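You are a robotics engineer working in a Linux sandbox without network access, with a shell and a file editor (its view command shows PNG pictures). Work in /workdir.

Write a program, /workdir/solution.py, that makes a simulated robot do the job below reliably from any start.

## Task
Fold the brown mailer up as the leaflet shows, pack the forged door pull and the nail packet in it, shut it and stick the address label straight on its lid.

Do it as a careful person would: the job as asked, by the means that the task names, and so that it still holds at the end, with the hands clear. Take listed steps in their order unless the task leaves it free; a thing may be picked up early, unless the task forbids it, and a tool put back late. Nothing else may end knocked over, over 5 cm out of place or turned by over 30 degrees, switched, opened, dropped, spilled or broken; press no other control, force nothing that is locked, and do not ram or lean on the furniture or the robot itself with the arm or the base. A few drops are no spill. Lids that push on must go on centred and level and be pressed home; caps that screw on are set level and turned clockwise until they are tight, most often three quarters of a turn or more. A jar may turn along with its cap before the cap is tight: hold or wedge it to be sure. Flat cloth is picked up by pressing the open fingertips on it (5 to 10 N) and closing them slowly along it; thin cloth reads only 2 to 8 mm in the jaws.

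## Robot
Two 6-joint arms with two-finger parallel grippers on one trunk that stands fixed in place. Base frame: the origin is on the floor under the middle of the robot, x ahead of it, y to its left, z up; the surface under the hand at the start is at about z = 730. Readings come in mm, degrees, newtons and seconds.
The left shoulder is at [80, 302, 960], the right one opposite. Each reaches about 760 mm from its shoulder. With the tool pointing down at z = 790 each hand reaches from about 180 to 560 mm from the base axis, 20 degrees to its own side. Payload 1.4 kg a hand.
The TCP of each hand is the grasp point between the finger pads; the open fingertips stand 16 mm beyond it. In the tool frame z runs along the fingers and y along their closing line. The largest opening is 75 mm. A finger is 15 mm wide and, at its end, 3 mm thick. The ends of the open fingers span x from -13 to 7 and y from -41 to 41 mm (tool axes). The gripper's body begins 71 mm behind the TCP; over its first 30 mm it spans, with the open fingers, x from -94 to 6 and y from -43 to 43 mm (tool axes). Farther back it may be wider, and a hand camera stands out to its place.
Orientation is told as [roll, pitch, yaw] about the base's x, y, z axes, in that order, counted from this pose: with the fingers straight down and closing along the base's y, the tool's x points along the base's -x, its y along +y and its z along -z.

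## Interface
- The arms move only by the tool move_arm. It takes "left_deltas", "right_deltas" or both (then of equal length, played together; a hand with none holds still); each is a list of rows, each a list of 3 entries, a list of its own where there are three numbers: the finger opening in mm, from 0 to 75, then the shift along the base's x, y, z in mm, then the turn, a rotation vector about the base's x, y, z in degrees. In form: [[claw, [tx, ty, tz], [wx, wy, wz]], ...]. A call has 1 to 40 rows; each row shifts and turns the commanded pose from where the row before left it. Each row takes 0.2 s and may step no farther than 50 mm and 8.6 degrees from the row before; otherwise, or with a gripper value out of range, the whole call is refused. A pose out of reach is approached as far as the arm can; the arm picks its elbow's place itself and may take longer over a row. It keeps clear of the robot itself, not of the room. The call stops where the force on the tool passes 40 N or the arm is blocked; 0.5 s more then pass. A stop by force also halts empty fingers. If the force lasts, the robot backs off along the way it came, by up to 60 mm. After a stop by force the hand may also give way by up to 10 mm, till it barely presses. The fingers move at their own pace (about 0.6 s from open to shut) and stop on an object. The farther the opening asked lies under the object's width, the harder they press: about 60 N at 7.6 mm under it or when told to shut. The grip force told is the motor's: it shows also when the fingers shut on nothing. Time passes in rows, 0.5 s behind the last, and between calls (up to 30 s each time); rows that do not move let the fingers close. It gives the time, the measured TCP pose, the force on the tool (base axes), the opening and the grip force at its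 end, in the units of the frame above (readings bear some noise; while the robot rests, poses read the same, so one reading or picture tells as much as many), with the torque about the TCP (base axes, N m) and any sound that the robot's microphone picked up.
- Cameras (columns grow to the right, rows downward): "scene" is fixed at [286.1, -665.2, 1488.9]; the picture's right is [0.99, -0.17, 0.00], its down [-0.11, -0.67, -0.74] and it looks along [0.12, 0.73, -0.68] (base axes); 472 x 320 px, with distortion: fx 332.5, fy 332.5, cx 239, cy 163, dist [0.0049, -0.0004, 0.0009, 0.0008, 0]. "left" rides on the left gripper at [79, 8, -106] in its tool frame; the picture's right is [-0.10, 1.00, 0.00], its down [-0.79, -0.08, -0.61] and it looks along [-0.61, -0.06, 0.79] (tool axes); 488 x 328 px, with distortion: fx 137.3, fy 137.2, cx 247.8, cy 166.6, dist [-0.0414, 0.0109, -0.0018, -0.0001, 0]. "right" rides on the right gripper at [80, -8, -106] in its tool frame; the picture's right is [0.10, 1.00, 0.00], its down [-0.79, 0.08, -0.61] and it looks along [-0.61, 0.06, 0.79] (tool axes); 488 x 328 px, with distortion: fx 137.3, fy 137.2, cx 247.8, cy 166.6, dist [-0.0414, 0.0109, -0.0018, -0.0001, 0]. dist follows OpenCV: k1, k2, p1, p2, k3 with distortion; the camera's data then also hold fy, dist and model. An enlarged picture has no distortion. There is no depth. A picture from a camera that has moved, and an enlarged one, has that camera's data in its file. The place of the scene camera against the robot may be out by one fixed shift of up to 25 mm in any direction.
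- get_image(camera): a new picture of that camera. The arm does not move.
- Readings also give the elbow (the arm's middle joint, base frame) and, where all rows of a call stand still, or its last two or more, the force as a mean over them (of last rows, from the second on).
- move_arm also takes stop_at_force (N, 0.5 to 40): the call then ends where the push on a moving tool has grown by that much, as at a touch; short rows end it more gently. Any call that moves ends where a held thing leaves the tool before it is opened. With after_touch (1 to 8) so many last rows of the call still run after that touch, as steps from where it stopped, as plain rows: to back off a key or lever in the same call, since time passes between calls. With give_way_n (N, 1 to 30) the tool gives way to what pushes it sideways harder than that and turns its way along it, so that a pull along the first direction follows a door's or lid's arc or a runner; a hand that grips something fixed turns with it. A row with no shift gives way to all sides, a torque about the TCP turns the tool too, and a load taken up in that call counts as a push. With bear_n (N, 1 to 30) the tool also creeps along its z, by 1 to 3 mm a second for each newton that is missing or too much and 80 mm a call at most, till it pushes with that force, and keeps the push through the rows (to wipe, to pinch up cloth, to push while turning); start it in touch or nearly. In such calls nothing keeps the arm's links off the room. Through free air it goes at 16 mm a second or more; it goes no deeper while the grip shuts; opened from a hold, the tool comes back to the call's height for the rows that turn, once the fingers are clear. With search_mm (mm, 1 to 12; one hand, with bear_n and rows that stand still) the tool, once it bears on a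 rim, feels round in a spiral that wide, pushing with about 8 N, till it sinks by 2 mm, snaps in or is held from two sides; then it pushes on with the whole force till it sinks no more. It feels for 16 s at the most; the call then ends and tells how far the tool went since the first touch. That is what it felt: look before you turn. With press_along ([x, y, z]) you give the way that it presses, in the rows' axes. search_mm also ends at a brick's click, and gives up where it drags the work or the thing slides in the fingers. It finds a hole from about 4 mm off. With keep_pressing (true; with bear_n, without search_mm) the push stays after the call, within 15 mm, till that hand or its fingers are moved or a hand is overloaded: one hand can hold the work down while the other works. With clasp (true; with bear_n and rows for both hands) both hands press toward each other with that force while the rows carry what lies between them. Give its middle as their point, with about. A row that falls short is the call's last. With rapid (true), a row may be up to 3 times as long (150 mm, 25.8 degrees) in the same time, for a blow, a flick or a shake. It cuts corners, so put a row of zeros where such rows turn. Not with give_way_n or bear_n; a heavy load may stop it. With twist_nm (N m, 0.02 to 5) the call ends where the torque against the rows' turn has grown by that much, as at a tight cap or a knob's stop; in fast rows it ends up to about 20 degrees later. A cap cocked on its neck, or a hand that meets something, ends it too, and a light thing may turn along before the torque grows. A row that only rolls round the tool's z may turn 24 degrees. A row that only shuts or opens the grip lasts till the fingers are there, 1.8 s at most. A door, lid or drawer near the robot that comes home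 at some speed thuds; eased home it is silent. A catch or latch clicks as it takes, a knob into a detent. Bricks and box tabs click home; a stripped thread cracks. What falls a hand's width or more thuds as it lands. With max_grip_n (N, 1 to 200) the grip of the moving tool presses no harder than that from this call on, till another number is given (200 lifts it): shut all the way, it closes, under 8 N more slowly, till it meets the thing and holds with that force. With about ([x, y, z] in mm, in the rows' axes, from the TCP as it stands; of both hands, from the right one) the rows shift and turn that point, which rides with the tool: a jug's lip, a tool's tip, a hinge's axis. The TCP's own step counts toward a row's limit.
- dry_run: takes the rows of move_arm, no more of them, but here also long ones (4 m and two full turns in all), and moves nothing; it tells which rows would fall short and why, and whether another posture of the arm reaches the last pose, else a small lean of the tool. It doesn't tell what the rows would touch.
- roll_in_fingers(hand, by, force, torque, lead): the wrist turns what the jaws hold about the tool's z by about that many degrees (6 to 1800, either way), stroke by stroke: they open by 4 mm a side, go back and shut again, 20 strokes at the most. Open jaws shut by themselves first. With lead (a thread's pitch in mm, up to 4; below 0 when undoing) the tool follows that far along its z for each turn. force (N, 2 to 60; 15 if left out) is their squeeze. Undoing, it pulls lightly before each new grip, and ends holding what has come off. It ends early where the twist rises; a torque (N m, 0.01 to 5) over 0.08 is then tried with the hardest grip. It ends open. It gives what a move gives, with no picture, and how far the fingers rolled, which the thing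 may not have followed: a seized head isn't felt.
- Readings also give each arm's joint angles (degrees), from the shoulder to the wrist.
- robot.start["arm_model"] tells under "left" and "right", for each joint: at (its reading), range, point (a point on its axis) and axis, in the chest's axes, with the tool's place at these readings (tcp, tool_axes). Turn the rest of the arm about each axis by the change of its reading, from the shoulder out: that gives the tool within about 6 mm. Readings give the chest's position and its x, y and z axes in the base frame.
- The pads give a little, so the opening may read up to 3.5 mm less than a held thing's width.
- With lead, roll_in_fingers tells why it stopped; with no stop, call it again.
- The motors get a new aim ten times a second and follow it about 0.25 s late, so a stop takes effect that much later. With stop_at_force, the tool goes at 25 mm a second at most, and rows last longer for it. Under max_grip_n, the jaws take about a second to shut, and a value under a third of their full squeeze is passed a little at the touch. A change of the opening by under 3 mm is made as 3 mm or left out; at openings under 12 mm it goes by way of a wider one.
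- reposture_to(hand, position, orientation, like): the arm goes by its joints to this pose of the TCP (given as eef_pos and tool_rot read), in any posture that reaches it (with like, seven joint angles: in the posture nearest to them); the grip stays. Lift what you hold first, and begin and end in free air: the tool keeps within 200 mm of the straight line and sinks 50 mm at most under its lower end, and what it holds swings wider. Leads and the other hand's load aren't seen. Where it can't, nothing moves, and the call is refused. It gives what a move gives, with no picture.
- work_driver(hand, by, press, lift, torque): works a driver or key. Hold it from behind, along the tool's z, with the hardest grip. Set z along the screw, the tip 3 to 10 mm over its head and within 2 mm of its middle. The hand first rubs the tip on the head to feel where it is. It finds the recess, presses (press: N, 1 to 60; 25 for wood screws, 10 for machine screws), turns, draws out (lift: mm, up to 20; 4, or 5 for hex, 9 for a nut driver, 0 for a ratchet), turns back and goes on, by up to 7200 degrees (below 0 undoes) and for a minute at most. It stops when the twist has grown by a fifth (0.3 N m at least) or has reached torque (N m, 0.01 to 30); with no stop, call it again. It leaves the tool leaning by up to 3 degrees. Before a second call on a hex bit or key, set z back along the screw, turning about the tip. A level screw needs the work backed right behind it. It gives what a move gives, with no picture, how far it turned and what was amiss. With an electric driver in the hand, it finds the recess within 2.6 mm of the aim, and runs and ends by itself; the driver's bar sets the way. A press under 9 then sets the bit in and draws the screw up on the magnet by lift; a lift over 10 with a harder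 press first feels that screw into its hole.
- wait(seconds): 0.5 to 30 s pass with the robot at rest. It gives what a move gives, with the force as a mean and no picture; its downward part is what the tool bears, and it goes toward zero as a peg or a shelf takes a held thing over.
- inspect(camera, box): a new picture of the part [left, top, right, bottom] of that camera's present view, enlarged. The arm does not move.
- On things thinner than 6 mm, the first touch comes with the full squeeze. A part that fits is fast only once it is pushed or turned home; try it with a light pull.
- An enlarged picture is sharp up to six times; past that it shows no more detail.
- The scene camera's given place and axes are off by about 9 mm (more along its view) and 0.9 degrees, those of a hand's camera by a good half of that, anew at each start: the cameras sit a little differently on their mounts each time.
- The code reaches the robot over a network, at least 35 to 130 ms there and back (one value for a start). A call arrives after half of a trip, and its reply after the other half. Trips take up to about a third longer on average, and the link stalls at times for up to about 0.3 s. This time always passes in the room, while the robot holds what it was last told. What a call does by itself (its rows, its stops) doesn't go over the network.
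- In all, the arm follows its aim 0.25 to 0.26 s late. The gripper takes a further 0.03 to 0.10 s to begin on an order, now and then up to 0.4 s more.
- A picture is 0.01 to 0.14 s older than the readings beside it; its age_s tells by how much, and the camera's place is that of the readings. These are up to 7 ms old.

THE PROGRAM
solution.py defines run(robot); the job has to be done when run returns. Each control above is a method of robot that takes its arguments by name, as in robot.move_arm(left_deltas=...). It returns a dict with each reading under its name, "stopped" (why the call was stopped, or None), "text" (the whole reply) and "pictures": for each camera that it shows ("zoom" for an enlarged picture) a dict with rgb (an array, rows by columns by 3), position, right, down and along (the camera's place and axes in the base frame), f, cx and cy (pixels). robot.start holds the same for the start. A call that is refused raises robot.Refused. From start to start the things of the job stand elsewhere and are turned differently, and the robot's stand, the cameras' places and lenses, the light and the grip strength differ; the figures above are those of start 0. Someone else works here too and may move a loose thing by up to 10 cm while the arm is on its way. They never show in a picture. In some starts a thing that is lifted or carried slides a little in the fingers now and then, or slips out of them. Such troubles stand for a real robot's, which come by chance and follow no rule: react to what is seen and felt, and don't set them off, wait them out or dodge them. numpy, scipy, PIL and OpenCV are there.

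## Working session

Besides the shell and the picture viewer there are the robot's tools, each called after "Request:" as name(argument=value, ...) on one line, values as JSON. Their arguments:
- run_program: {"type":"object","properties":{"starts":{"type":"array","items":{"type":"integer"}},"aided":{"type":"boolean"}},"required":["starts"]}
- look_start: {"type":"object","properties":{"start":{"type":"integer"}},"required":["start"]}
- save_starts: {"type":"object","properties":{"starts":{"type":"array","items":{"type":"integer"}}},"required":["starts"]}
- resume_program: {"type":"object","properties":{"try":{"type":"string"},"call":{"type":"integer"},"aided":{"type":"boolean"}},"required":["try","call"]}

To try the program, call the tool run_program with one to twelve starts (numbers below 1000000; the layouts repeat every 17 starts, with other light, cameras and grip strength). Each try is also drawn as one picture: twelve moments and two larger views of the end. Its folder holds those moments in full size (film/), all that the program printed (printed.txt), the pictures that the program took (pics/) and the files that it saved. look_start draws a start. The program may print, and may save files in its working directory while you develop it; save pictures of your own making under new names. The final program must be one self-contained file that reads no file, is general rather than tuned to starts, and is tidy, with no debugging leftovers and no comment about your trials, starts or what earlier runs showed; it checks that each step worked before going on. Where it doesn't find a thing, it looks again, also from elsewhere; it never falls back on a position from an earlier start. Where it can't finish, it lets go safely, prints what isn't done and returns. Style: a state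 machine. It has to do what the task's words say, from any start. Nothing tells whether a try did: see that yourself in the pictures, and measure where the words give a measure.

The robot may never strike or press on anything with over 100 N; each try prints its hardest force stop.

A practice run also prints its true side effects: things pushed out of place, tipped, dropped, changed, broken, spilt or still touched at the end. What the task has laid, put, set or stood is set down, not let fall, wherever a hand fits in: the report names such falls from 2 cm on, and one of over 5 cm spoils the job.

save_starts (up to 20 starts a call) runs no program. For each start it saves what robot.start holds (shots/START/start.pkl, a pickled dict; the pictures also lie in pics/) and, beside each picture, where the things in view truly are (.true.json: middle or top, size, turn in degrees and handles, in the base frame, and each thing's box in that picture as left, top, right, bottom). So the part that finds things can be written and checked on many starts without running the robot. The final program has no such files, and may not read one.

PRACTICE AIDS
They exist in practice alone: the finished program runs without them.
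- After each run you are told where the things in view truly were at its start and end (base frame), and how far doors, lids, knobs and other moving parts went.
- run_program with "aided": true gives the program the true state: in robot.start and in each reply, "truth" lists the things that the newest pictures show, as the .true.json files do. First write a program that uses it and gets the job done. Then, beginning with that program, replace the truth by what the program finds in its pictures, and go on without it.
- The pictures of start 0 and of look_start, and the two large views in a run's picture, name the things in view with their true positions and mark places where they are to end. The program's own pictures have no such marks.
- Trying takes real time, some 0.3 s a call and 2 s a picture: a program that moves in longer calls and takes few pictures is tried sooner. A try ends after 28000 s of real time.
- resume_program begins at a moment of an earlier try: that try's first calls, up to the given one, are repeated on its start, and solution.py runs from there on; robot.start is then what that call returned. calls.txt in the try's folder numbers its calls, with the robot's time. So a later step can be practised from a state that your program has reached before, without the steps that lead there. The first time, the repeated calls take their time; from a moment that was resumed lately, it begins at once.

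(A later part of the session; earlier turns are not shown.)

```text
truly, parts that move: brown mailer front wall turns from 90 (shut) to 0 (open) degrees: 0 at the start, 0 to 158.1 on the way, 89.4 at the end; brown mailer left lid wing turns from 90 (shut) to 0 (open) degrees: 0 at the start, 0 to 167.4 on the way, 95.5 at the end; brown mailer left front ear turns from 90 (shut) to 0 (open) degrees: -0 at the start, -69.9 to 150.9 on the way, 89.5 at the end; brown mailer left outer wall turns from 90 (shut) to 0 (open) degrees: -0 at the start, -0 to 90.5 on the way, 89.5 at the end; brown mailer back wall turns from 90 (shut) to 0 (open) degrees: -0 at the start, -0.3 to 151.5 on the way, 91.1 at the end; brown mailer tuck flap turns from 90 (shut) to 0 (open) degrees: -0 at the start, -4.1 to 116.6 on the way, 88 at the end; brown mailer right front ear turns from 90 (shut) to 0 (open) degrees: -0 at the start, -69.9 to 145.2 on the way, 89.5 at the end; brown mailer right outer wall turns from 90 (shut) to 0 (open) degrees: -0 at the start, -0 to 90.5 on the way, 89.5 at the end
done @769 cpu 357 wall 2810

start 130: the program ran to its end; ended at 1582 s after 796 calls; force stops 0; side effects: none; picture: runs/106_start130/film.png
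truly, at the start (base frame, mm): brown mailer middle [388.0, 97.0, 731.0], turned 155.0 degrees; forged door pull middle [546.0, 308.0, 744.0], turned 96.0 degrees; brown mailer inside top [386.0, 93.0, 733.0], turned 155.0 degrees; nail packet middle [429.0, 301.0, 739.0], turned 3.0 degrees; address label middle [494.0, -269.0, 805.0], turned -87.0 degrees; brown mailer tuck flap middle [289.0, -113.0, 731.0], turned to -0.0 degrees (shut 90.0, open 0.0); brown mailer lid middle [321.0, -46.0, 731.0], turned to -0.0 degrees (shut 90.0, open 0.0); brown mailer right lid wing middle [234.0, -7.0, 731.0], turned to 0.0 degrees (shut 90.0, open 0.0); brown mailer back wall middle [354.0, 25.0, 731.0], turned to -0.0 degrees (shut 90.0, open 0.0); brown mailer right front ear middle [322.0, 213.0, 731.0], turned to -0.0 degrees (shut 90.0, open 0.0); brown mailer right back ear middle [256.0, 72.0, 731.0], turned to 0.0 degrees (shut 90.0, open 0.0); brown mailer left lid wing middle [407.0, -87.0, 731.0], turned to 0.0 degrees (shut 90.0, open 0.0); brown mailer right wall top middle [258.0, 157.0, 731.0], turned to 0.0 degrees (shut 90.0, open 0.0); brown mailer right outer wall middle [284.0, 145.0, 731.0], turned to -0.0 degrees (shut 90.0, open 0.0); brown mailer right inner wall middle [232.0, 169.0, 731.0], turned to 0.0 degrees (shut 90.0, open 0.0); brown mailer front wall middle [421.0, 169.0, 731.0], turned to 0.0 degrees (shut 90.0, open 0.0)
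truly, at the end (base frame, mm): brown mailer middle [379.0, 55.0, 731.0], turned -92.0 degrees; forged door pull middle [359.0, 61.0, 747.0], turned -91.0 degrees; brown mailer inside top [383.0, 55.0, 733.0], turned -92.0 degrees; address label middle [378.0, 56.0, 782.0], turned -94.0 degrees; brown mailer lid middle [380.0, 55.0, 780.0], turned to 91.5 degrees (shut 90.0, open 0.0); brown mailer front wall middle [325.0, 57.0, 757.0], turned to 89.4 degrees (shut 90.0, open 0.0); brown mailer tuck flap middle [328.0, 57.0, 756.0], turned to 88.0 degrees (shut 90.0, open 0.0); brown mailer left wall top middle [383.0, 140.0, 783.0], turned to 80.7 degrees (shut 90.0, open 0.0); brown mailer right wall top middle [376.0, -30.0, 783.0], turned to 87.6 degrees (shut 90.0, open 0.0); brown mailer left lid wing middle [383.0, 130.0, 762.0], turned to 96.7 degrees (shut 90.0, open 0.0); brown mailer right lid wing middle [376.0, -20.0, 762.0], turned to 96.4 degrees (shut 90.0, open 0.0); brown mailer left inner wall middle [383.0, 137.0, 759.0], turned to 98.4 degrees (shut 90.0, open 0.0); brown mailer left front ear middle [352.0, 142.0, 756.0], turned to 89.5 degrees (shut 90.0, open 0.0); brown mailer right inner wall middle [376.0, -26.0, 758.0], turned to 91.6 degrees (shut 90.0, open 0.0); brown mailer back wall middle [433.0, 53.0, 757.0], turned to 91.0 degrees (shut 90.0, open 0.0); brown mailer left outer wall middle [383.0, 144.0, 757.0], turned to 89.5 degrees (shut 90.0, open 0.0)
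truly, parts that move: brown mailer tuck flap turns from 90 (shut) to 0 (open) degrees: -0 at the start, -7.1 to 113.5 on the way, 88 at the end; brown mailer lid turns from 90 (shut) to 0 (open) degrees: -0 at the start, -26.1 to 91.5 on the way, 91.5 at the end; brown mailer right lid wing turns from 90 (shut) to 0 (open) degrees: 0 at the start, -1.5 to 165.7 on the way, 96.4 at the end; brown mailer back wall turns from 90 (shut) to 0 (open) degrees: -0 at the start, -0.3 to 155.3 on the way, 91 at the end; brown mailer right front ear turns from 90 (shut) to 0 (open) degrees: -0 at the start, -75.7 to 149.6 on the way, 89.5 at the end; brown mailer right back ear turns from 90 (shut) to 0 (open) degrees: 0 at the start, -55.5 to 142.1 on the way, 89.5 at the end; brown mailer left lid wing turns from 90 (shut) to 0 (open) degrees: 0 at the start, -0.5 to 166.5 on the way, 96.7 at the end; brown mailer right wall top turns from 90 (shut) to 0 (open) degrees: 0 at the start, 0 to 99.5 on the way, 87.6 at the end
done @796 cpu 358 wall 2775

start 131: the program ran to its end; ended at 1831 s after 820 calls; force stops 0; side effects: none; picture: runs/106_start131/film.png
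truly, at the start (base frame, mm): brown mailer middle [306.0, -54.0, 731.0], turned 27.0 degrees; forged door pull middle [383.0, 319.0, 744.0], turned 81.0 degrees; brown mailer inside top [304.0, -50.0, 733.0], turned 27.0 degrees; nail packet middle [246.0, 270.0, 739.0], turned -62.0 degrees; address label middle [302.0, -328.0, 805.0], turned -72.0 degrees; brown mailer left outer wall middle [204.0, -105.0, 731.0], turned to -0.0 degrees (shut 90.0, open 0.0); brown mailer back wall middle [270.0, 17.0, 731.0], turned to -0.0 degrees (shut 90.0, open 0.0); brown mailer front wall middle [342.0, -125.0, 731.0], turned to 0.0 degrees (shut 90.0, open 0.0); brown mailer left wall top middle [179.0, -118.0, 731.0], turned to -0.0 degrees (shut 90.0, open 0.0); brown mailer left back ear middle [174.0, -33.0, 731.0], turned to 0.0 degrees (shut 90.0, open 0.0); brown mailer left front ear middle [245.0, -172.0, 731.0], turned to -0.0 degrees (shut 90.0, open 0.0); brown mailer right lid wing middle [320.0, 131.0, 731.0], turned to 0.0 degrees (shut 90.0, open 0.0); brown mailer left inner wall middle [153.0, -131.0, 731.0], turned to -0.0 degrees (shut 90.0, open 0.0); brown mailer lid middle [236.0, 87.0, 731.0], turned to -0.0 degrees (shut 90.0, open 0.0); brown mailer right back ear middle [368.0, 65.0, 731.0], turned to 0.0 degrees (shut 90.0, open 0.0); brown mailer tuck flap middle [202.0, 153.0, 731.0], turned to -0.0 degrees (shut 90.0, open 0.0)
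truly, at the end (base frame, mm): brown mailer middle [380.0, 43.0, 731.0], turned -89.0 degrees; forged door pull middle [355.0, 44.0, 747.0], turned -88.0 degrees; address label middle [380.0, 45.0, 782.0], turned 89.0 degrees; brown mailer lid middle [381.0, 43.0, 780.0], turned to 91.5 degrees (shut 90.0, open 0.0); brown mailer front wall middle [326.0, 42.0, 757.0], turned to 89.4 degrees (shut 90.0, open 0.0); brown mailer tuck flap middle [329.0, 42.0, 756.0], turned to 88.0 degrees (shut 90.0, open 0.0); brown mailer left wall top middle [379.0, 128.0, 783.0], turned to 80.8 degrees (shut 90.0, open 0.0); brown mailer right wall top middle [381.0, -43.0, 783.0], turned to 84.0 degrees (shut 90.0, open 0.0); brown mailer left lid wing middle [379.0, 118.0, 762.0], turned to 95.5 degrees (shut 90.0, open 0.0); brown mailer left inner wall middle [379.0, 124.0, 759.0], turned to 98.3 degrees (shut 90.0, open 0.0); brown mailer left front ear middle [348.0, 127.0, 756.0], turned to 89.5 degrees (shut 90.0, open 0.0); brown mailer back wall middle [434.0, 43.0, 757.0], turned to 91.0 degrees (shut 90.0, open 0.0); brown mailer right inner wall middle [381.0, -39.0, 758.0], turned to 95.1 degrees (shut 90.0, open 0.0); brown mailer right front ear middle [351.0, -43.0, 756.0], turned to 89.5 degrees (shut 90.0, open 0.0); brown mailer left outer wall middle [379.0, 131.0, 757.0], turned to 89.5 degrees (shut 90.0, open 0.0); brown mailer right outer wall middle [382.0, -46.0, 757.0], turned to 89.5 degrees (shut 90.0, open 0.0)
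truly, parts that move: brown mailer left outer wall turns from 90 (shut) to 0 (open) degrees: -0 at the start, -0 to 90.5 on the way, 89.5 at the end; brown mailer back wall turns from 90 (shut) to 0 (open) degrees: -0 at the start, -0.2 to 150.6 on the way, 91 at the end; brown mailer front wall turns from 90 (shut) to 0 (open) degrees: 0 at the start, 0 to 159.7 on the way, 89.4 at the end; brown mailer left wall top turns from 90 (shut) to 0 (open) degrees: -0 at the start, -0 to 97.9 on the way, 80.8 at the end; brown mailer left back ear turns from 90 (shut) to 0 (open) degrees: 0 at the start, -38.3 to 136.4 on the way, 89.5 at the end; brown mailer left front ear turns from 90 (shut) to 0 (open) degrees: -0 at the start, -74.9 to 148.8 on the way, 89.5 at the end; brown mailer right lid wing turns from 90 (shut) to 0 (open) degrees: 0 at the start, -0.1 to 164.7 on the way, 95.8 at the end; brown mailer left inner wall turns from 90 (shut) to 0 (open) degrees: -0 at the start, -0 to 101.6 on the way, 98.3 at the end
done @820 cpu 570 wall 3236

start 133: the program ran to its end; ended at 1642 s after 831 calls; force stops 0; side effects: none; picture: runs/106_start133/film.png
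truly, at the start (base frame, mm): brown mailer middle [369.0, 156.0, 731.0], turned 27.0 degrees; forged door pull middle [553.0, 464.0, 744.0], turned -70.0 degrees; brown mailer inside top [367.0, 160.0, 733.0], turned 27.0 degrees; nail packet middle [312.0, 448.0, 739.0], turned -19.0 degrees; address label middle [395.0, -119.0, 805.0], turned -87.0 degrees; brown mailer tuck flap middle [264.0, 363.0, 731.0], turned to -0.0 degrees (shut 90.0, open 0.0); brown mailer lid middle [297.0, 297.0, 731.0], turned to -0.0 degrees (shut 90.0, open 0.0); brown mailer left lid wing middle [212.0, 254.0, 731.0], turned to 0.0 degrees (shut 90.0, open 0.0); brown mailer right lid wing middle [382.0, 341.0, 731.0], turned to 0.0 degrees (shut 90.0, open 0.0); brown mailer back wall middle [332.0, 227.0, 731.0], turned to -0.0 degrees (shut 90.0, open 0.0); brown mailer left front ear middle [307.0, 37.0, 731.0], turned to -0.0 degrees (shut 90.0, open 0.0); brown mailer left wall top middle [241.0, 91.0, 731.0], turned to -0.0 degrees (shut 90.0, open 0.0); brown mailer left inner wall middle [216.0, 79.0, 731.0], turned to -0.0 degrees (shut 90.0, open 0.0); brown mailer left outer wall middle [267.0, 105.0, 731.0], turned to -0.0 degrees (shut 90.0, open 0.0); brown mailer left back ear middle [237.0, 177.0, 731.0], turned to 0.0 degrees (shut 90.0, open 0.0); brown mailer right back ear middle [430.0, 275.0, 731.0], turned to 0.0 degrees (shut 90.0, open 0.0)
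truly, at the end (base frame, mm): brown mailer middle [365.0, 62.0, 731.0], turned -96.0 degrees; brown mailer inside top [369.0, 61.0, 733.0], turned -96.0 degrees; address label middle [368.0, 61.0, 782.0], turned -95.0 degrees; brown mailer lid middle [366.0, 62.0, 780.0], turned to 91.5 degrees (shut 90.0, open 0.0); brown mailer front wall middle [311.0, 68.0, 757.0], turned to 89.4 degrees (shut 90.0, open 0.0); brown mailer tuck flap middle [314.0, 67.0, 756.0], turned to 88.0 degrees (shut 90.0, open 0.0); brown mailer right wall top middle [356.0, -23.0, 783.0], turned to 81.1 degrees (shut 90.0, open 0.0); brown mailer left wall top middle [374.0, 147.0, 783.0], turned to 80.5 degrees (shut 90.0, open 0.0); brown mailer right lid wing middle [357.0, -13.0, 762.0], turned to 96.5 degrees (shut 90.0, open 0.0); brown mailer left lid wing middle [373.0, 137.0, 762.0], turned to 95.3 degrees (shut 90.0, open 0.0); brown mailer right inner wall middle [356.0, -19.0, 759.0], turned to 98.0 degrees (shut 90.0, open 0.0); brown mailer left inner wall middle [374.0, 143.0, 759.0], turned to 98.6 degrees (shut 90.0, open 0.0); brown mailer left front ear middle [343.0, 150.0, 756.0], turned to 89.5 degrees (shut 90.0, open 0.0); brown mailer back wall middle [418.0, 56.0, 757.0], turned to 91.0 degrees (shut 90.0, open 0.0); brown mailer right outer wall middle [355.0, -26.0, 757.0], turned to 89.5 degrees (shut 90.0, open 0.0); brown mailer left outer wall middle [374.0, 150.0, 757.0], turned to 89.5 degrees (shut 90.0, open 0.0)
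truly, parts that move: brown mailer tuck flap turns from 90 (shut) to 0 (open) degrees: -0 at the start, -5.8 to 115.7 on the way, 88 at the end; brown mailer lid turns from 90 (shut) to 0 (open) degrees: -0 at the start, -30.9 to 91.5 on the way, 91.5 at the end; brown mailer left lid wing turns from 90 (shut) to 0 (open) degrees: 0 at the start, 0 to 164.4 on the way, 95.3 at the end; brown mailer right lid wing turns from 90 (shut) to 0 (open) degrees: 0 at the start, -0.1 to 166.1 on the way, 96.5 at the end; brown mailer back wall turns from 90 (shut) to 0 (open) degrees: -0 at the start, -0.2 to 158 on the way, 91 at the end; brown mailer left front ear turns from 90 (shut) to 0 (open) degrees: -0 at the start, -71.1 to 151.2 on the way, 89.5 at the end; brown mailer left wall top turns from 90 (shut) to 0 (open) degrees: -0 at the start, -0 to 98.8 on the way, 80.5 at the end; brown mailer left inner wall turns from 90 (shut) to 0 (open) degrees: -0 at the start, -0 to 110.2 on the way, 98.6 at the end
done @831 cpu 370 wall 2805

start 135: the program ran to its end; ended at 1713 s after 815 calls; force stops 0; side effects: none; picture: runs/106_start135/film.png
truly, at the start (base frame, mm): brown mailer middle [261.0, 25.0, 731.0], turned -63.0 degrees; forged door pull middle [476.0, 294.0, 744.0], turned -105.0 degrees; brown mailer inside top [265.0, 27.0, 733.0], turned -63.0 degrees; nail packet middle [251.0, 351.0, 739.0], turned -64.0 degrees; address label middle [367.0, -215.0, 805.0], turned -92.0 degrees; brown mailer right outer wall middle [312.0, -77.0, 731.0], turned to -0.0 degrees (shut 90.0, open 0.0); brown mailer right wall top middle [325.0, -103.0, 731.0], turned to 0.0 degrees (shut 90.0, open 0.0); brown mailer right inner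 wall middle [338.0, -128.0, 731.0], turned to 0.0 degrees (shut 90.0, open 0.0); brown mailer right back ear middle [380.0, -37.0, 731.0], turned to 0.0 degrees (shut 90.0, open 0.0); brown mailer right front ear middle [240.0, -107.0, 731.0], turned to -0.0 degrees (shut 90.0, open 0.0); label feeder middle [427.0, -216.0, 767.0], turned -92.0 degrees; brown mailer back wall middle [333.0, 61.0, 731.0], turned to -0.0 degrees (shut 90.0, open 0.0); brown mailer front wall middle [190.0, -10.0, 731.0], turned to 0.0 degrees (shut 90.0, open 0.0); brown mailer right lid wing middle [446.0, 11.0, 731.0], turned to 0.0 degrees (shut 90.0, open 0.0); brown mailer lid middle [402.0, 96.0, 731.0], turned to -0.0 degrees (shut 90.0, open 0.0); brown mailer left lid wing middle [360.0, 181.0, 731.0], turned to 0.0 degrees (shut 90.0, open 0.0)
truly, at the end (base frame, mm): brown mailer middle [371.0, 46.0, 731.0], turned -89.0 degrees; forged door pull middle [348.0, 45.0, 747.0], turned 92.0 degrees; address label middle [367.0, 43.0, 782.0], turned -86.0 degrees; brown mailer lid middle [372.0, 46.0, 780.0], turned to 91.5 degrees (shut 90.0, open 0.0); brown mailer front wall middle [317.0, 45.0, 757.0], turned to 89.4 degrees (shut 90.0, open 0.0); brown mailer tuck flap middle [320.0, 44.0, 756.0], turned to 88.0 degrees (shut 90.0, open 0.0); brown mailer left wall top middle [369.0, 131.0, 783.0], turned to 80.2 degrees (shut 90.0, open 0.0); brown mailer left lid wing middle [369.0, 121.0, 762.0], turned to 96.8 degrees (shut 90.0, open 0.0); brown mailer left inner wall middle [369.0, 127.0, 759.0], turned to 98.9 degrees (shut 90.0, open 0.0); brown mailer back wall middle [424.0, 47.0, 757.0], turned to 91.0 degrees (shut 90.0, open 0.0); brown mailer right outer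 wall middle [373.0, -43.0, 757.0], turned to 89.5 degrees (shut 90.0, open 0.0); brown mailer left outer wall middle [369.0, 134.0, 757.0], turned to 89.5 degrees (shut 90.0, open 0.0); label feeder middle [427.0, -216.0, 767.0], turned -92.0 degrees; mailer leaflet middle [691.0, 19.0, 863.0], turned -84.0 degrees
truly, parts that move: brown mailer right outer wall turns from 90 (shut) to 0 (open) degrees: -0 at the start, -0 to 90.6 on the way, 89.5 at the end; brown mailer right wall top turns from 90 (shut) to 0 (open) degrees: 0 at the start, -0.1 to 99.5 on the way, 80.6 at the end; brown mailer right inner wall turns from 90 (shut) to 0 (open) degrees: 0 at the start, 0 to 110.2 on the way, 98.5 at the end; brown mailer right back ear turns from 90 (shut) to 0 (open) degrees: 0 at the start, -31 to 138.1 on the way, 89.5 at the end; brown mailer right front ear turns from 90 (shut) to 0 (open) degrees: -0 at the start, -70.3 to 143.6 on the way, 89.5 at the end; brown mailer back wall turns from 90 (shut) to 0 (open) degrees: -0 at the start, -0.2 to 148.9 on the way, 91 at the end; brown mailer front wall turns from 90 (shut) to 0 (open) degrees: 0 at the start, 0 to 158.3 on the way, 89.4 at the end; brown mailer right lid wing turns from 90 (shut) to 0 (open) degrees: 0 at the start, 0 to 163.9 on the way, 95.2 at the end
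done @815 cpu 421 wall 3002

start 139: the program ran to its end; ended at 1906 s after 852 calls; force stops 0; side effects: none; picture: runs/106_start139/film.png
truly, at the start (base frame, mm): brown mailer middle [288.0, 43.0, 731.0], turned -64.0 degrees; forged door pull middle [370.0, 337.0, 744.0], turned -66.0 degrees; brown mailer inside top [291.0, 45.0, 733.0], turned -64.0 degrees; nail packet middle [246.0, 305.0, 739.0], turned -113.0 degrees; address label middle [320.0, -395.0, 805.0], turned -69.0 degrees; brown mailer right front ear middle [265.0, -88.0, 731.0], turned to -0.0 degrees (shut 90.0, open 0.0); brown mailer right outer wall middle [338.0, -59.0, 731.0], turned to -0.0 degrees (shut 90.0, open 0.0); brown mailer front wall middle [216.0, 9.0, 731.0], turned to 0.0 degrees (shut 90.0, open 0.0); brown mailer right wall top middle [350.0, -85.0, 731.0], turned to 0.0 degrees (shut 90.0, open 0.0); brown mailer left lid wing middle [389.0, 198.0, 731.0], turned to 0.0 degrees (shut 90.0, open 0.0); brown mailer right inner wall middle [363.0, -111.0, 731.0], turned to 0.0 degrees (shut 90.0, open 0.0); brown mailer left back ear middle [311.0, 175.0, 731.0], turned to 0.0 degrees (shut 90.0, open 0.0); brown mailer right back ear middle [405.0, -20.0, 731.0], turned to 0.0 degrees (shut 90.0, open 0.0); brown mailer back wall middle [359.0, 78.0, 731.0], turned to -0.0 degrees (shut 90.0, open 0.0); brown mailer left inner wall middle [213.0, 197.0, 731.0], turned to 0.0 degrees (shut 90.0, open 0.0); brown mailer left wall top middle [225.0, 172.0, 731.0], turned to 0.0 degrees (shut 90.0, open 0.0)
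truly, at the end (base frame, mm): brown mailer middle [382.0, 46.0, 731.0], turned -90.0 degrees; forged door pull middle [356.0, 45.0, 747.0], turned 90.0 degrees; nail packet middle [396.0, 49.0, 742.0], turned 89.0 degrees; address label middle [381.0, 46.0, 782.0], turned 87.0 degrees; brown mailer lid middle [383.0, 46.0, 780.0], turned to 91.5 degrees (shut 90.0, open 0.0); brown mailer front wall middle [328.0, 45.0, 757.0], turned to 89.4 degrees (shut 90.0, open 0.0); brown mailer tuck flap middle [331.0, 45.0, 756.0], turned to 88.0 degrees (shut 90.0, open 0.0); brown mailer right wall top middle [382.0, -40.0, 782.0], turned to 91.9 degrees (shut 90.0, open 0.0); brown mailer left wall top middle [382.0, 131.0, 783.0], turned to 81.3 degrees (shut 90.0, open 0.0); brown mailer right lid wing middle [383.0, -30.0, 762.0], turned to 95.5 degrees (shut 90.0, open 0.0); brown mailer left lid wing middle [382.0, 121.0, 762.0], turned to 93.7 degrees (shut 90.0, open 0.0); brown mailer right inner wall middle [382.0, -36.0, 757.0], turned to 87.3 degrees (shut 90.0, open 0.0); brown mailer left inner wall middle [382.0, 127.0, 759.0], turned to 97.8 degrees (shut 90.0, open 0.0); brown mailer left front ear middle [351.0, 131.0, 756.0], turned to 89.5 degrees (shut 90.0, open 0.0); brown mailer back wall middle [436.0, 46.0, 757.0], turned to 91.0 degrees (shut 90.0, open 0.0); brown mailer right outer wall middle [382.0, -43.0, 757.0], turned to 89.4 degrees (shut 90.0, open 0.0)
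truly, parts that move: brown mailer right front ear turns from 90 (shut) to 0 (open) degrees: -0 at the start, -73.7 to 149.4 on the way, 89.5 at the end; brown mailer right outer wall turns from 90 (shut) to 0 (open) degrees: -0 at the start, -0.1 to 90.5 on the way, 89.4 at the end; brown mailer front wall turns from 90 (shut) to 0 (open) degrees: 0 at the start, -0.1 to 159.3 on the way, 89.4 at the end; brown mailer right wall top turns from 90 (shut) to 0 (open) degrees: 0 at the start, -0.1 to 99.5 on the way, 91.9 at the end; brown mailer left lid wing turns from 90 (shut) to 0 (open) degrees: 0 at the start, 0 to 161.6 on the way, 93.7 at the end; brown mailer right inner wall turns from 90 (shut) to 0 (open) degrees: 0 at the start, 0 to 109.7 on the way, 87.3 at the end; brown mailer left back ear turns from 90 (shut) to 0 (open) degrees: 0 at the start, -44 to 90.1 on the way, 89.5 at the end; brown mailer right back ear turns from 90 (shut) to 0 (open) degrees: 0 at the start, -44 to 141.6 on the way, 89.5 at the end
done @852 cpu 533 wall 3337

start 141: the program ran to its end; ended at 1545 s after 779 calls; force stops 0; side effects: none; picture: runs/106_start141/film.png
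truly, at the start (base frame, mm): brown mailer middle [426.0, 94.0, 731.0], turned -66.0 degrees; forged door pull middle [587.0, 400.0, 744.0], turned -101.0 degrees; brown mailer inside top [430.0, 96.0, 733.0], turned -66.0 degrees; nail packet middle [478.0, 374.0, 739.0], turned 28.0 degrees; address label middle [506.0, -196.0, 805.0], turned -92.0 degrees; brown mailer right front ear middle [398.0, -36.0, 731.0], turned to -0.0 degrees (shut 90.0, open 0.0); brown mailer front wall middle [354.0, 63.0, 731.0], turned to 0.0 degrees (shut 90.0, open 0.0); brown mailer right outer wall middle [472.0, -10.0, 731.0], turned to -0.0 degrees (shut 90.0, open 0.0); brown mailer right wall top middle [483.0, -37.0, 731.0], turned to 0.0 degrees (shut 90.0, open 0.0); brown mailer left front ear middle [311.0, 163.0, 731.0], turned to -0.0 degrees (shut 90.0, open 0.0); brown mailer right inner wall middle [495.0, -63.0, 731.0], turned to 0.0 degrees (shut 90.0, open 0.0); brown mailer left outer wall middle [381.0, 199.0, 731.0], turned to -0.0 degrees (shut 90.0, open 0.0); brown mailer right back ear middle [541.0, 26.0, 731.0], turned to 0.0 degrees (shut 90.0, open 0.0); brown mailer back wall middle [499.0, 126.0, 731.0], turned to -0.0 degrees (shut 90.0, open 0.0); brown mailer left wall top middle [369.0, 225.0, 731.0], turned to 0.0 degrees (shut 90.0, open 0.0); label feeder middle [566.0, -198.0, 767.0], turned -92.0 degrees
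truly, at the end (base frame, mm): brown mailer middle [381.0, 46.0, 731.0], turned -99.0 degrees; brown mailer inside top [385.0, 45.0, 733.0], turned -99.0 degrees; address label middle [380.0, 47.0, 782.0], turned -100.0 degrees; brown mailer lid middle [382.0, 46.0, 780.0], turned to 91.5 degrees (shut 90.0, open 0.0); brown mailer front wall middle [328.0, 54.0, 757.0], turned to 89.4 degrees (shut 90.0, open 0.0); brown mailer right wall top middle [368.0, -38.0, 783.0], turned to 81.5 degrees (shut 90.0, open 0.0); brown mailer left wall top middle [394.0, 130.0, 783.0], turned to 80.6 degrees (shut 90.0, open 0.0); brown mailer right lid wing middle [370.0, -28.0, 762.0], turned to 97.2 degrees (shut 90.0, open 0.0); brown mailer left lid wing middle [393.0, 120.0, 762.0], turned to 96.8 degrees (shut 90.0, open 0.0); brown mailer right inner wall middle [369.0, -35.0, 758.0], turned to 97.6 degrees (shut 90.0, open 0.0); brown mailer left inner wall middle [394.0, 126.0, 759.0], turned to 98.5 degrees (shut 90.0, open 0.0); brown mailer back wall middle [434.0, 37.0, 757.0], turned to 91.0 degrees (shut 90.0, open 0.0); brown mailer right outer wall middle [367.0, -42.0, 757.0], turned to 89.5 degrees (shut 90.0, open 0.0); brown mailer left outer wall middle [395.0, 133.0, 757.0], turned to 89.5 degrees (shut 90.0, open 0.0); label feeder middle [566.0, -198.0, 767.0], turned -92.0 degrees; mailer leaflet middle [769.0, 58.0, 863.0], turned -97.0 degrees
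truly, parts that move: brown mailer right front ear turns from 90 (shut) to 0 (open) degrees: -0 at the start, -71.4 to 146 on the way, 89.5 at the end; brown mailer front wall turns from 90 (shut) to 0 (open) degrees: 0 at the start, -0.1 to 158.6 on the way, 89.4 at the end; brown mailer right outer wall turns from 90 (shut) to 0 (open) degrees: -0 at the start, -0 to 90.5 on the way, 89.5 at the end; brown mailer right wall top turns from 90 (shut) to 0 (open) degrees: 0 at the start, 0 to 99 on the way, 81.5 at the end; brown mailer left front ear turns from 90 (shut) to 0 (open) degrees: -0 at the start, -71.4 to 151.6 on the way, 89.5 at the end; brown mailer right inner wall turns from 90 (shut) to 0 (open) degrees: 0 at the start, 0 to 105.4 on the way, 97.6 at the end; brown mailer left outer wall turns from 90 (shut) to 0 (open) degrees: -0 at the start, -0 to 90.5 on the way, 89.5 at the end; brown mailer right back ear turns from 90 (shut) to 0 (open) degrees: 0 at the start, -55.2 to 139.5 on the way, 89.5 at the end
done @779 cpu 331 wall 2724
```

```bash
cd /workdir; awk '/== wing/{f=1} /== tuck/{f=0} f' runs/106_start118/trace.txt | grep -E "^#|TROUBLE|==" | sed -E 's/ fr[0-9]+ ba[0-9]+//; s/ (fe|be|o|t|i)[+-]-?[0-9]+//g; s/ +/ /g' | cut -c1-120 | head -24; echo; awk '/== ears/{f=1} /== pack/{f=0} f' runs/106_start139/trace.txt | grep -E "^#|TROUBLE|==" | head -12 | sed -E 's/ (o|t|i|w)[+-]-?[0-9]+//g; s/ +/ /g'| cut -c1-140
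```

```text
== wing @630 cpu 355
#636 watch (381,42,-89) li-12 tu9 ERR [-2.8 -1.3 0.7] 0.65 
#645 hold_box (382,42,-89) li-13 tu9 ERR [-1.3 -2. 0.3] 0.48 
#657 wing (383,42,-90) li-13 tu9 w-68 ERR [-1.8 -2.2 0.5] 0.50 lid:7 
#671 watch (385,37,-92) li-11 w-68 ERR [-1.6 -1.9 0.3] 0.67 tuck:9 
TROUBLE wing Trouble('a wing does not stay in')
== wing @673 cpu 371
#679 watch (385,37,-92) li-11 w-68 ERR [-0.6 -0.9 0.3] 0.73 
#688 hold_box (387,37,-92) li-11 w-68 ERR [-1.6 -0.6 -0.3] 0.62 
#704 watch (388,37,-93) li-12 w-97 ERR [-2. -0.4 0.7] 0.69 
== wing @704 cpu 391
#707 watch (388,37,-93) li-12 w-97 ERR [-1.9 -0.4 0.7] 0.70 
TROUBLE wing OutOfReach('left hand out of reach, approached as far as the arm can')
== wing @713 cpu 397
#720 watch (388,37,-93) li-12 w-97 ERR [-2.2 -0.6 0.6] 0.71 
#736 watch (361,55,-90) li-12 w-97 ERR [-2.3 -1.2 -0.3] 0.74 
#746 hold_box (361,54,-90) li-12 w-97 ERR [-1.4 -1.6 -0.3] 0.50 
#757 wing (365,53,-90) li-12 w+67 w-97 ERR [-2.5 -0.1 0.3] 0.57 wing+:-9 
#773 watch (366,56,-88) li-11 w+67 w-97 ERR [-1.4 -0.9 0.4] 0.75 
TROUBLE wing Trouble('a wing does not stay in')
== wing @776 cpu 431
#782 watch (366,56,-88) li-11 w+67 w-97 ERR [-2. -1.5 0.5] 0.81 
#797 watch (353,30,-90) li-11 w+67 w-97 ERR [-2.1 -1.5 0.5] 0.73 
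#806 hold_box (353,29,-89) li-11 w+67 w-97 ERR [-1.9 -1. 0. ] 0.72 

== ears @285 cpu 136
#288 watch (324,1,1) fr95 ba91 tu6 fe+-42 be+-22 fe--42 be--22 ERR [1.8 0.1 1.2] 0.70 
#303 watch (442,-31,-77) fr93 ba89 tu6 fe+-42 be+-22 fe--42 be--22 ERR [-1.9 1.7 0.5] 0.69 
#325 watch (442,-31,-77) fr93 ba89 tu6 fe+-42 be+-22 fe--42 be--22 ERR [-1. 2.7 0.3] 0.71 
#333 hold_box (441,-31,-77) fr90 ba89 tu6 fe+-42 be+-22 fe--42 be--22 ERR [-1.3 2.9 0.3] 0.68 
#347 ears (443,-32,-78) fr90 ba88 tu6 fe+-42 be+-22 fe-88 be--22 ERR [-0.8 2.5 0.2] 0.65 
#361 ears (443,-32,-78) fr90 ba88 tu6 fe+-42 be+-22 fe-88 be-81 ERR [-0.8 2. 0.5] 0.70 
#369 watch (443,-31,-78) fr89 ba88 tu6 fe+-42 be+-22 fe-88 be-81 ERR [-1.6 2. 0.3] 0.71 
== side_wall @369 cpu 204
#372 watch (443,-31,-78) fr89 ba88 tu6 fe+-42 be+-22 fe-88 be-81 ERR [-1.9 2.1 0.3] 0.70 
#380 hold_box (443,-31,-78) fr90 ba88 tu6 fe+-42 be+-22 fe-88 be-81 ERR [-0.5 2.4 -0. ] 0.68 
#387 side_wall (444,-30,-78) fr91 ba87 tu6 fe+-42 be+-22 fe-88 be-81 ERR [-0.7 2.2 -0.2] 0.66 top-:-7 
```

```bash
cd /workdir && sed -n 200,340p src/y_job.py
```

```text
        P = self.look({'outer*': 90, 'top*': 98, 'inner*': 42, 'front ear*': 90, 'back ear*': 90})
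        clicks = rig.clicks
        rig.go(work, astride_side(P, 11, 32), speed=3)
        rig.go(work, astride_side(P, 10, 22), astride_side(P, 13, 0), astride_side(P, 15, 0), speed=2)
        rig.wait(8)
        rig.go(work, astride_side(P, 14, 0), speed=1, max_grip_n=8)
        rig.wait(1)
        for z, push in ((11, 10), (8, 15), (6, 18)):
            rig.go(work, astride_side(P, z, 0, push), speed=1)
        rig.go(work, astride_side(P, 7, 0), speed=1, max_grip_n=3)
        rig.wait(1)
        rig.grip(work, 40)
        rig.go(work, astride_side(P, 25, 40), astride_side(P, 68, 40), speed=10, max_grip_n=200)
        rig.go(work, on_side_top(P, 75))
        rig.go(work, on_side_top(P, 61), speed=5)
        rig.go(work, on_side_top(P, 56, 6), on_side_top(P, 55, 14), on_side_top(P, 55, 22), speed=2)
        rig.go(work, on_side_top(P, 80), speed=10)
        self.leave_wall(hold, P, 14, 44)
        if rig.clicks == clicks:
            raise Trouble('the side wall has not clicked home')
        self.tracker.lock(self.sided(CLICKED))
        self.mirror = -self.mirror
        return 'ears' if self.mirror > 0 else 'pack'

    def pack(self):
        name = next(name for name in PACKING if name not in self.packed)
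        if self.attempt:
            self.watch()
        else:
            self.station('wing', self.mirror)
        for _ in range(4):
            slot = Place(self.place().world((0, PACKING[name].y, 0)), self.place().yaw)
            hand = self.transfer(name, lambda: slot)
            place = self.bench.places[name]
            place = self.in_box(place) and self.seek_in_box(hand, name) or place
            in_slot = (abs(slot.local(place.origin)[:2]) < PACKING[name].slack).all()
            if in_slot and abs(sin(place.yaw - slot.yaw)) < 0.15:
                del self.bench.places[name]
                self.packed.append(name)
                return 'pack' if len(self.packed) < len(PACKING) else 'wing'
        raise Trouble(f'the {name} does not get to its place in the box')

    def wing(self):
        rig, (work, hold) = self.rig, self.station('wing', self.mirror)
        P = self.hold_box(hold, 28, 34, 10)
        lid, wing = self.lid_lean(), self.angle('wing*')
        if wing < 45:
            rig.travel(work, wing_grip(P, lid, wing, 44, 50))
            rig.go(work, wing_grip(P, lid, wing, 44), speed=12)
            if not 1 < rig.grip(work, 0) < 6:
                raise Trouble('the wing is not in the jaws')
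            rig.go(work, *[wing_grip(P, -4, angle, 0) for angle in (20, 40, 60, 80, 100, 118)], speed=10)
            rig.wait(5)
            rig.go(work, *[wing_grip(P, -4, angle, 0) for angle in (100, 80, 68)], speed=10)
            rig.grip(work, 24)
            rig.go(work, wing_grip(P, -4, 68, 24, 36), speed=15)
            P = self.look({'wing*': 65, 'lid': -4})
            lid = self.lid_lean()
            rig.go(work, wing_clip(P, lid, 135, 36, 9))
        else:
            rig.travel(work, wing_clip(P, lid, 135, 36, 9))
        rig.go(work, wing_clip(P, lid, 100, 36, 9), wing_clip(P, lid, 72, 36, 9), speed=8)
        rig.go(work, wing_clip(P, lid, 66, 28, 2), wing_clip(P, lid, 46, 26, 2), speed=5)
        rig.go(work, wing_clip(P, lid, 44, 12, 2), speed=2)
        rig.wait(4)
        rig.go(work, *[wing_clip(P, lid, *step) for step in ((44, 28, 4), (70, 34, 7), (135, 40, 9))], speed=8)
        self.leave_wall(hold, P, 28, 34)
        self.watch({'wing*': 95, 'lid': lid})
        if self.angle('wing*') < 88:
            raise Trouble('a wing does not stay in')
        self.mirror = -self.mirror
        return 'wing' if self.mirror > 0 else 'tuck'

    def tuck(self):
        rig, (work, hold) = self.rig, self.station('tuck', 1, -1)
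        P = self.hold_box(hold, 28, 34, 10)
        lid, tuck = self.lid_lean(), max(self.angle('tuck'), 4 - self.lid_lean())
        rig.travel(work, tuck_grip(P, lid, tuck, 44, aside=90))
        rig.go(work, tuck_grip(P, lid, tuck, 44), speed=12)
        if not 1 < rig.grip(work, 0) < 6:
            raise Trouble('the tuck flap is not in the jaws')
        steps = (-8, 30), (-14, 60), (-20, 80), (-26, 100), (-29, 114)
        rig.go(work, *[tuck_grip(P, *step, 0) for step in steps if step[1] > tuck], speed=10)
        rig.wait(7)
        rig.go(work, tuck_grip(P, -21, 88, 0), tuck_grip(P, -14, 66, 0), speed=10)
        rig.grip(work, 24)
        rig.go(work, tuck_grip(P, -14, 66, 24, 60), speed=15)
        self.leave_wall(hold, P, 28, 34)
        self.watch({'tuck': 62, 'lid': -11})
        if self.angle('tuck') < 48:
            raise Trouble('the tuck flap does not stay bent')
        return 'shut'

    def shut(self):
        """Gets the tuck flap into the box and presses the lid home."""
        rig = self.rig
        self.watch(rivals=LID_RESTS if self.attempt else ())
        if self.angle('lid') < 25:
            self.station('shut', 1, -1)
        work, hold = hands_of('shut', self.mirror)
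        if self.angle('lid') > 62 and self.angle('tuck') > 80:
            self.approach({work: on_lid(self.place(), self.angle('lid')).shifted(35 * UP)})
        else:
            self.steer_in(work, hold)
        P = self.place()
        rig.go(work, *[on_lid(P, lid, push) for lid, push in ((86, 6), (91, 8), (91, 16))], speed=4)
        rig.wait(8)
        rig.go(work, on_lid(P, 90).shifted(15 * UP), on_lid(P, 90).shifted(70 * UP), speed=12)
        self.watch(SHUT, rivals=LID_RESTS[1:])
        if self.angle('lid') < 87:
            raise Trouble('the lid does not stay shut')
        self.tracker.lock(SHUT)
        return 'take_label'

    def steer_in(self, work, hold):
        """Lowers the lid by the tuck flap and bends that in behind the front wall, with the other hand as a stop
        behind the box. Ends with a finger on the lid."""
        rig, P, lid, tuck = self.rig, self.place(), self.lid_lean(), self.angle('tuck')
        self.approach({work: on_tuck(P, lid, tuck, 25, 25)})
        rig.go(work, on_tuck(P, lid, tuck, 4, 25), speed=8)
        steps = (5, 82), (18, 79), (30, 75), (40, 71), (48, 68), (53, 66)
        rig.follow(work, [on_tuck(P, *step, 2) for step in steps if step[0] > min(lid, 50)], speed=8)
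        P = self.look({'lid': 54, 'tuck': 68}, 8, clear=True)
        rig.travel(hold, backstop(P, 90, 45))
        rig.press({hold: backstop(P, 67, 0)}, 18)
        P = self.push_flap(work, P)
        rig.go(work, on_lid(P, 82, 4, 8, 42), on_lid(P, 85, 4), speed=3, spin=3)
        rig.go(hold, backstop(P, 75, 10), backstop(P, 90, 50), speed=20)

    def flap_edge(self):
        """The y and z of the tuck flap's edge in the box's frame."""
        return self.place().local(placed(self.tracker.shape, NAMES.index('tuck'), vec(0, 253, 0)))[1:]

    def push_flap(self, hand, P):
        """Bends the tuck flap in by its face, and guides it down into the box."""
        rig, steps = self.rig, ((60, 53), (69, 50), (78, 47), (87, 44), (96, 41), (105, 38))
        rig.follow(hand, [on_tuck(P, 55, bend, claw=claw) for bend, claw in steps], speed=5, every=1, again=1)
        for inward in (0, 3.5, 7):
            if inward:
                z = 84 + np.clip(1.5 * (self.lid_lean() - 57), 0, 3 * inward)
                rig.follow(hand, [guiding(P, y, z) for y in (inward / 2 - 45, inward - 43)],
```

```bash
cd /workdir && grep -n "def wing_grip" -A75 src/i_poses.py; ls
```

```text
89:def wing_grip(P, lid, wing, claw, out=0):
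90-    goal = P.goal((99 + out, 54, 112), lean=(38, 0), claw=claw)
91-    return with_lid(P, P.swung(goal, (77.3, 54, 0), (0, 0, -1), wing), lid)
92-
93-
94-def wing_clip(P, lid, x, claw, behind):
95-    """The jaws astride both the lid and its folded wing."""
96-    return with_lid(P, P.goal((x, 54 + behind - claw / 2, 114), lean=(40, 0), claw=claw), lid)
97-
98-
99-def tuck_grip(P, lid, tuck, claw, out=0, aside=0):
100-    goal = P.goal((30 + aside + out * sin(40), 54, 175 + out * cos(40)), lean=(40, 0), claw=claw)
101-    return with_lid(P, P.swung(goal, (0, 54, 156.8), (1, 0, 0), tuck), lid)
102-
103-
104-def on_tuck(P, lid, tuck, off=0, lean=35, claw=38):
105-    """Open jaws astride the fold between lid and tuck flap: one finger on the flap's face, the other on the lid,
106-    well behind the fold, in which it would catch. Wider jaws reach farther out on the flap."""
107-    angles, radius = {'back': 90, 'lid': lid, 'tuck': tuck}, np.interp(tuck + 3 * (claw - 38), (62, 105), (18, 30))
108-    near = folded('tuck', (0, 209.5 + radius, -CARD / 2 - off), angles)
109-    far = folded('lid', grid([0], np.arange(150, 210), [-5]), angles)
110-    rise = (far[abs(norm(far - near) - claw).argmin()] - near)[2]
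111-    tilt = np.clip(np.degrees(np.arcsin(np.clip(rise / claw, -1, 1))), np.interp(lid, (-5, 20), (5, -14)), 21)
112-    return P.goal(near, lean=(lean, -tilt), claw=claw, finger=(0, -1))
113-
114-
115-def guiding(P, y, z):
116-    """The near one of the open fingers guides the tuck flap past the front wall as the far one takes the lid down."""
117-    return P.goal((0, y, z), lean=(35, -21), claw=38, finger=(0, -1))
118-
119-
120-def on_lid(P, lid, push=0, tilt=0, claw=66):
121-    """The far one of the open fingers on the lid. With the jaws level, the near one passes before the box."""
122-    return P.goal(folded('lid', (0, 177, -5), {'back': 90, 'lid': lid}), lean=(33, -tilt), claw=claw, finger=(0, 1),
123-                  push=(0, 0, -push))
124-
125-
126-def backstop(P, y, z):
127-    """Shut fingers on the table behind the back wall."""
128-    return P.goal((10, y, z), lean=(-35, 10), cam=180)
129-
130-
131-def label_pinch(L, pinch, out, z, claw=0):
132-    """Fingers above and below a corner of the label, where it overhangs its feeder."""
133-    R = L.axes @ Rz(pinch.turn) @ Rx(-90 - pinch.slope) @ Rz(pinch.roll) * [1, L.mirror, 1]
134-    return Goal(L.world((29 + out * sin(pinch.turn), pinch.y - out * cos(pinch.turn), z)), R, claw, vec(1, 0, 16), ZERO)
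135-
136-
137-def label_lay(P, pinch, height, claw=0, back=0, out=0):
138-    """The held label over the shut lid, its free end lowest."""
139-    L = Place(P.xy, P.yaw + 180 * (P.mirror != pinch.mirror), pinch.mirror)
140-    R = L.axes @ Ry(-25) @ Rx(-10 * cos(pinch.turn)) @ Rz(pinch.turn) @ Rx(-90) @ Rz(pinch.roll) * [1, L.mirror, 1]
141-    return Goal(L.world((25 + back, pinch.y, LID + height)) - out * R[:, 2], R, claw, vec(1, 0, 16), ZERO)
142-
143-
144-def hanging(points, height):
145-    """Points in the box's frame, raised onto the label as it hangs from fingers at this height over the lid."""
146-    return points * [1, 1, 0] + np.multiply.outer(LID + height - (25 - points[..., 0]) * tan(32), UP)
147-
148-
149-def dab(P, x, height, push=0):
150-    return P.goal((x, 1, LID + height), lean=(-30, 0), cam=180, claw=24, push=(0, 0, -push))
151-
152-
153-# The farthest poses of each stage, in pairs that are taken together: of the hand that works, and of the other.
154-
155-def wall_poses(P):
156-    hold = poke(P, 5, 2, -20)
157-    return [(lid_root(P, 2), lid_edge(P, 0, 10)), (lid_root(P, 2), lid_edge(P, 54)),
158-            (hold, tuck_edge(P, 262, 7, 38, 50)), (hold, lid_raised(P, 90, 20)),
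159-            (hold, tuck_edge(P, 238, 6, 45, 50)), (hold, poke(P, 195, 55, 52)), (hold, poke(P, 100, 14, 55)),
160-            (hold, tuck_edge(P, 150, 200, 25, 50)),
161-            (at_front(P, -128, 38), poke(P, 170, 80, 10)),
162-            *[(at_front(P, y, 8), poke(P, 170, 3, 10)) for y in (-118, -97, -76)],
163-            *[(on_wall(P, -1, *step, BESIDE), poke(P, 22, 2, 40, x=BESIDE)) for step in ((30, 25, 55), (43, 160, 22))],
164-            (poke(P, -58, 0, -32), on_wall(P, 1, 43, 160, 22))]
b
dev
final
mk
mont.py
old
pics
pv
rect.py
runs
sh
shots
solution.py
src
start0
tr
v
```

```bash
cd /workdir && ls runs | tail -15; cat dev/tq.py | head -40; grep -nE "==|TROUBLE" runs/106_start118/trace.txt | tail -20; grep -n "def with_lid" -A8 src/i_poses.py; grep -n "def lid_lean" -A6 src/*.py
```

```text
105_start123
105_start124
105_start125
106_start117
106_start118
106_start126
106_start127
106_start128
106_start129
106_start130
106_start131
106_start133
106_start135
106_start139
106_start141
"""near/far tips in the box frame: python3 dev/tq.py RUN lo hi hand"""
import sys; ARGS=sys.argv[1:]; sys.argv=sys.argv[:1]
exec(open('/workdir/dev/env.py').read())
run,lo,hi,h=ARGS[0],int(ARGS[1]),int(ARGS[2]),ARGS[3]
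M=pickle.load(open(f'/workdir/runs/{run}/moves.pkl','rb')); job=load(f'/workdir/runs/{run}/ck_{checkpoints(run)[-1]}.pkl')['job']; rig=job.rig
k=[k for k in pickle.load(open(f'/workdir/runs/{run}/looks.pkl','rb')) if k['n']<hi][-1]; P=Place(k['true'],k['true'][2])
for m in M:
    if lo<=m['n']<=hi:
        rig.state=m['r']; p,R=rig.pose(h); T=sorted([P.local(p+R@vec(1,s*rig.width(h)/2,16)) for s in (1,-1)],key=lambda t:t[1])
        print(m['n'],T[0][1:].round().astype(int),T[1][1:].round().astype(int),end='; ')
322:== side_wall @401 cpu 231
363:== ears @449 cpu 241
414:== side_wall @513 cpu 273
455:== pack @561 cpu 284
488:== pack @604 cpu 323
509:== wing @630 cpu 355
540:TROUBLE wing Trouble('a wing does not stay in')
543:== wing @673 cpu 371
565:== wing @704 cpu 391
569:TROUBLE wing OutOfReach('left hand out of reach, approached as far as the arm can')
573:== wing @713 cpu 397
617:TROUBLE wing Trouble('a wing does not stay in')
621:== wing @776 cpu 431
655:== tuck @821 cpu 459
689:== shut @864 cpu 479
737:== take_label @927 cpu 532
754:== stick_label @944 cpu 541
779:== smooth_label @973 cpu 551
791:== check_label @984 cpu 551
797:== done @991 cpu 556
84:def with_lid(P, goal, lid):
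85-    """A goal that is given for an upright lid, with the lid leaning forward by `lid` degrees."""
86-    return P.swung(goal, (0, 54, 52.3), (1, 0, 0), lid)
87-
88-
89-def wing_grip(P, lid, wing, claw, out=0):
90-    goal = P.goal((99 + out, 54, 112), lean=(38, 0), claw=claw)
91-    return with_lid(P, P.swung(goal, (77.3, 54, 0), (0, 0, -1), wing), lid)
92-
src/x_hands.py:40:    def lid_lean(self):
src/x_hands.py-41-        return self.angle('back') + self.angle('lid') - 90
src/x_hands.py-42-
src/x_hands.py-43-    def place(self):
src/x_hands.py-44-        return Place(self.tracker.shape, self.tracker.shape[2], self.mirror)
src/x_hands.py-45-
src/x_hands.py-46-    def sided(self, angles):
```

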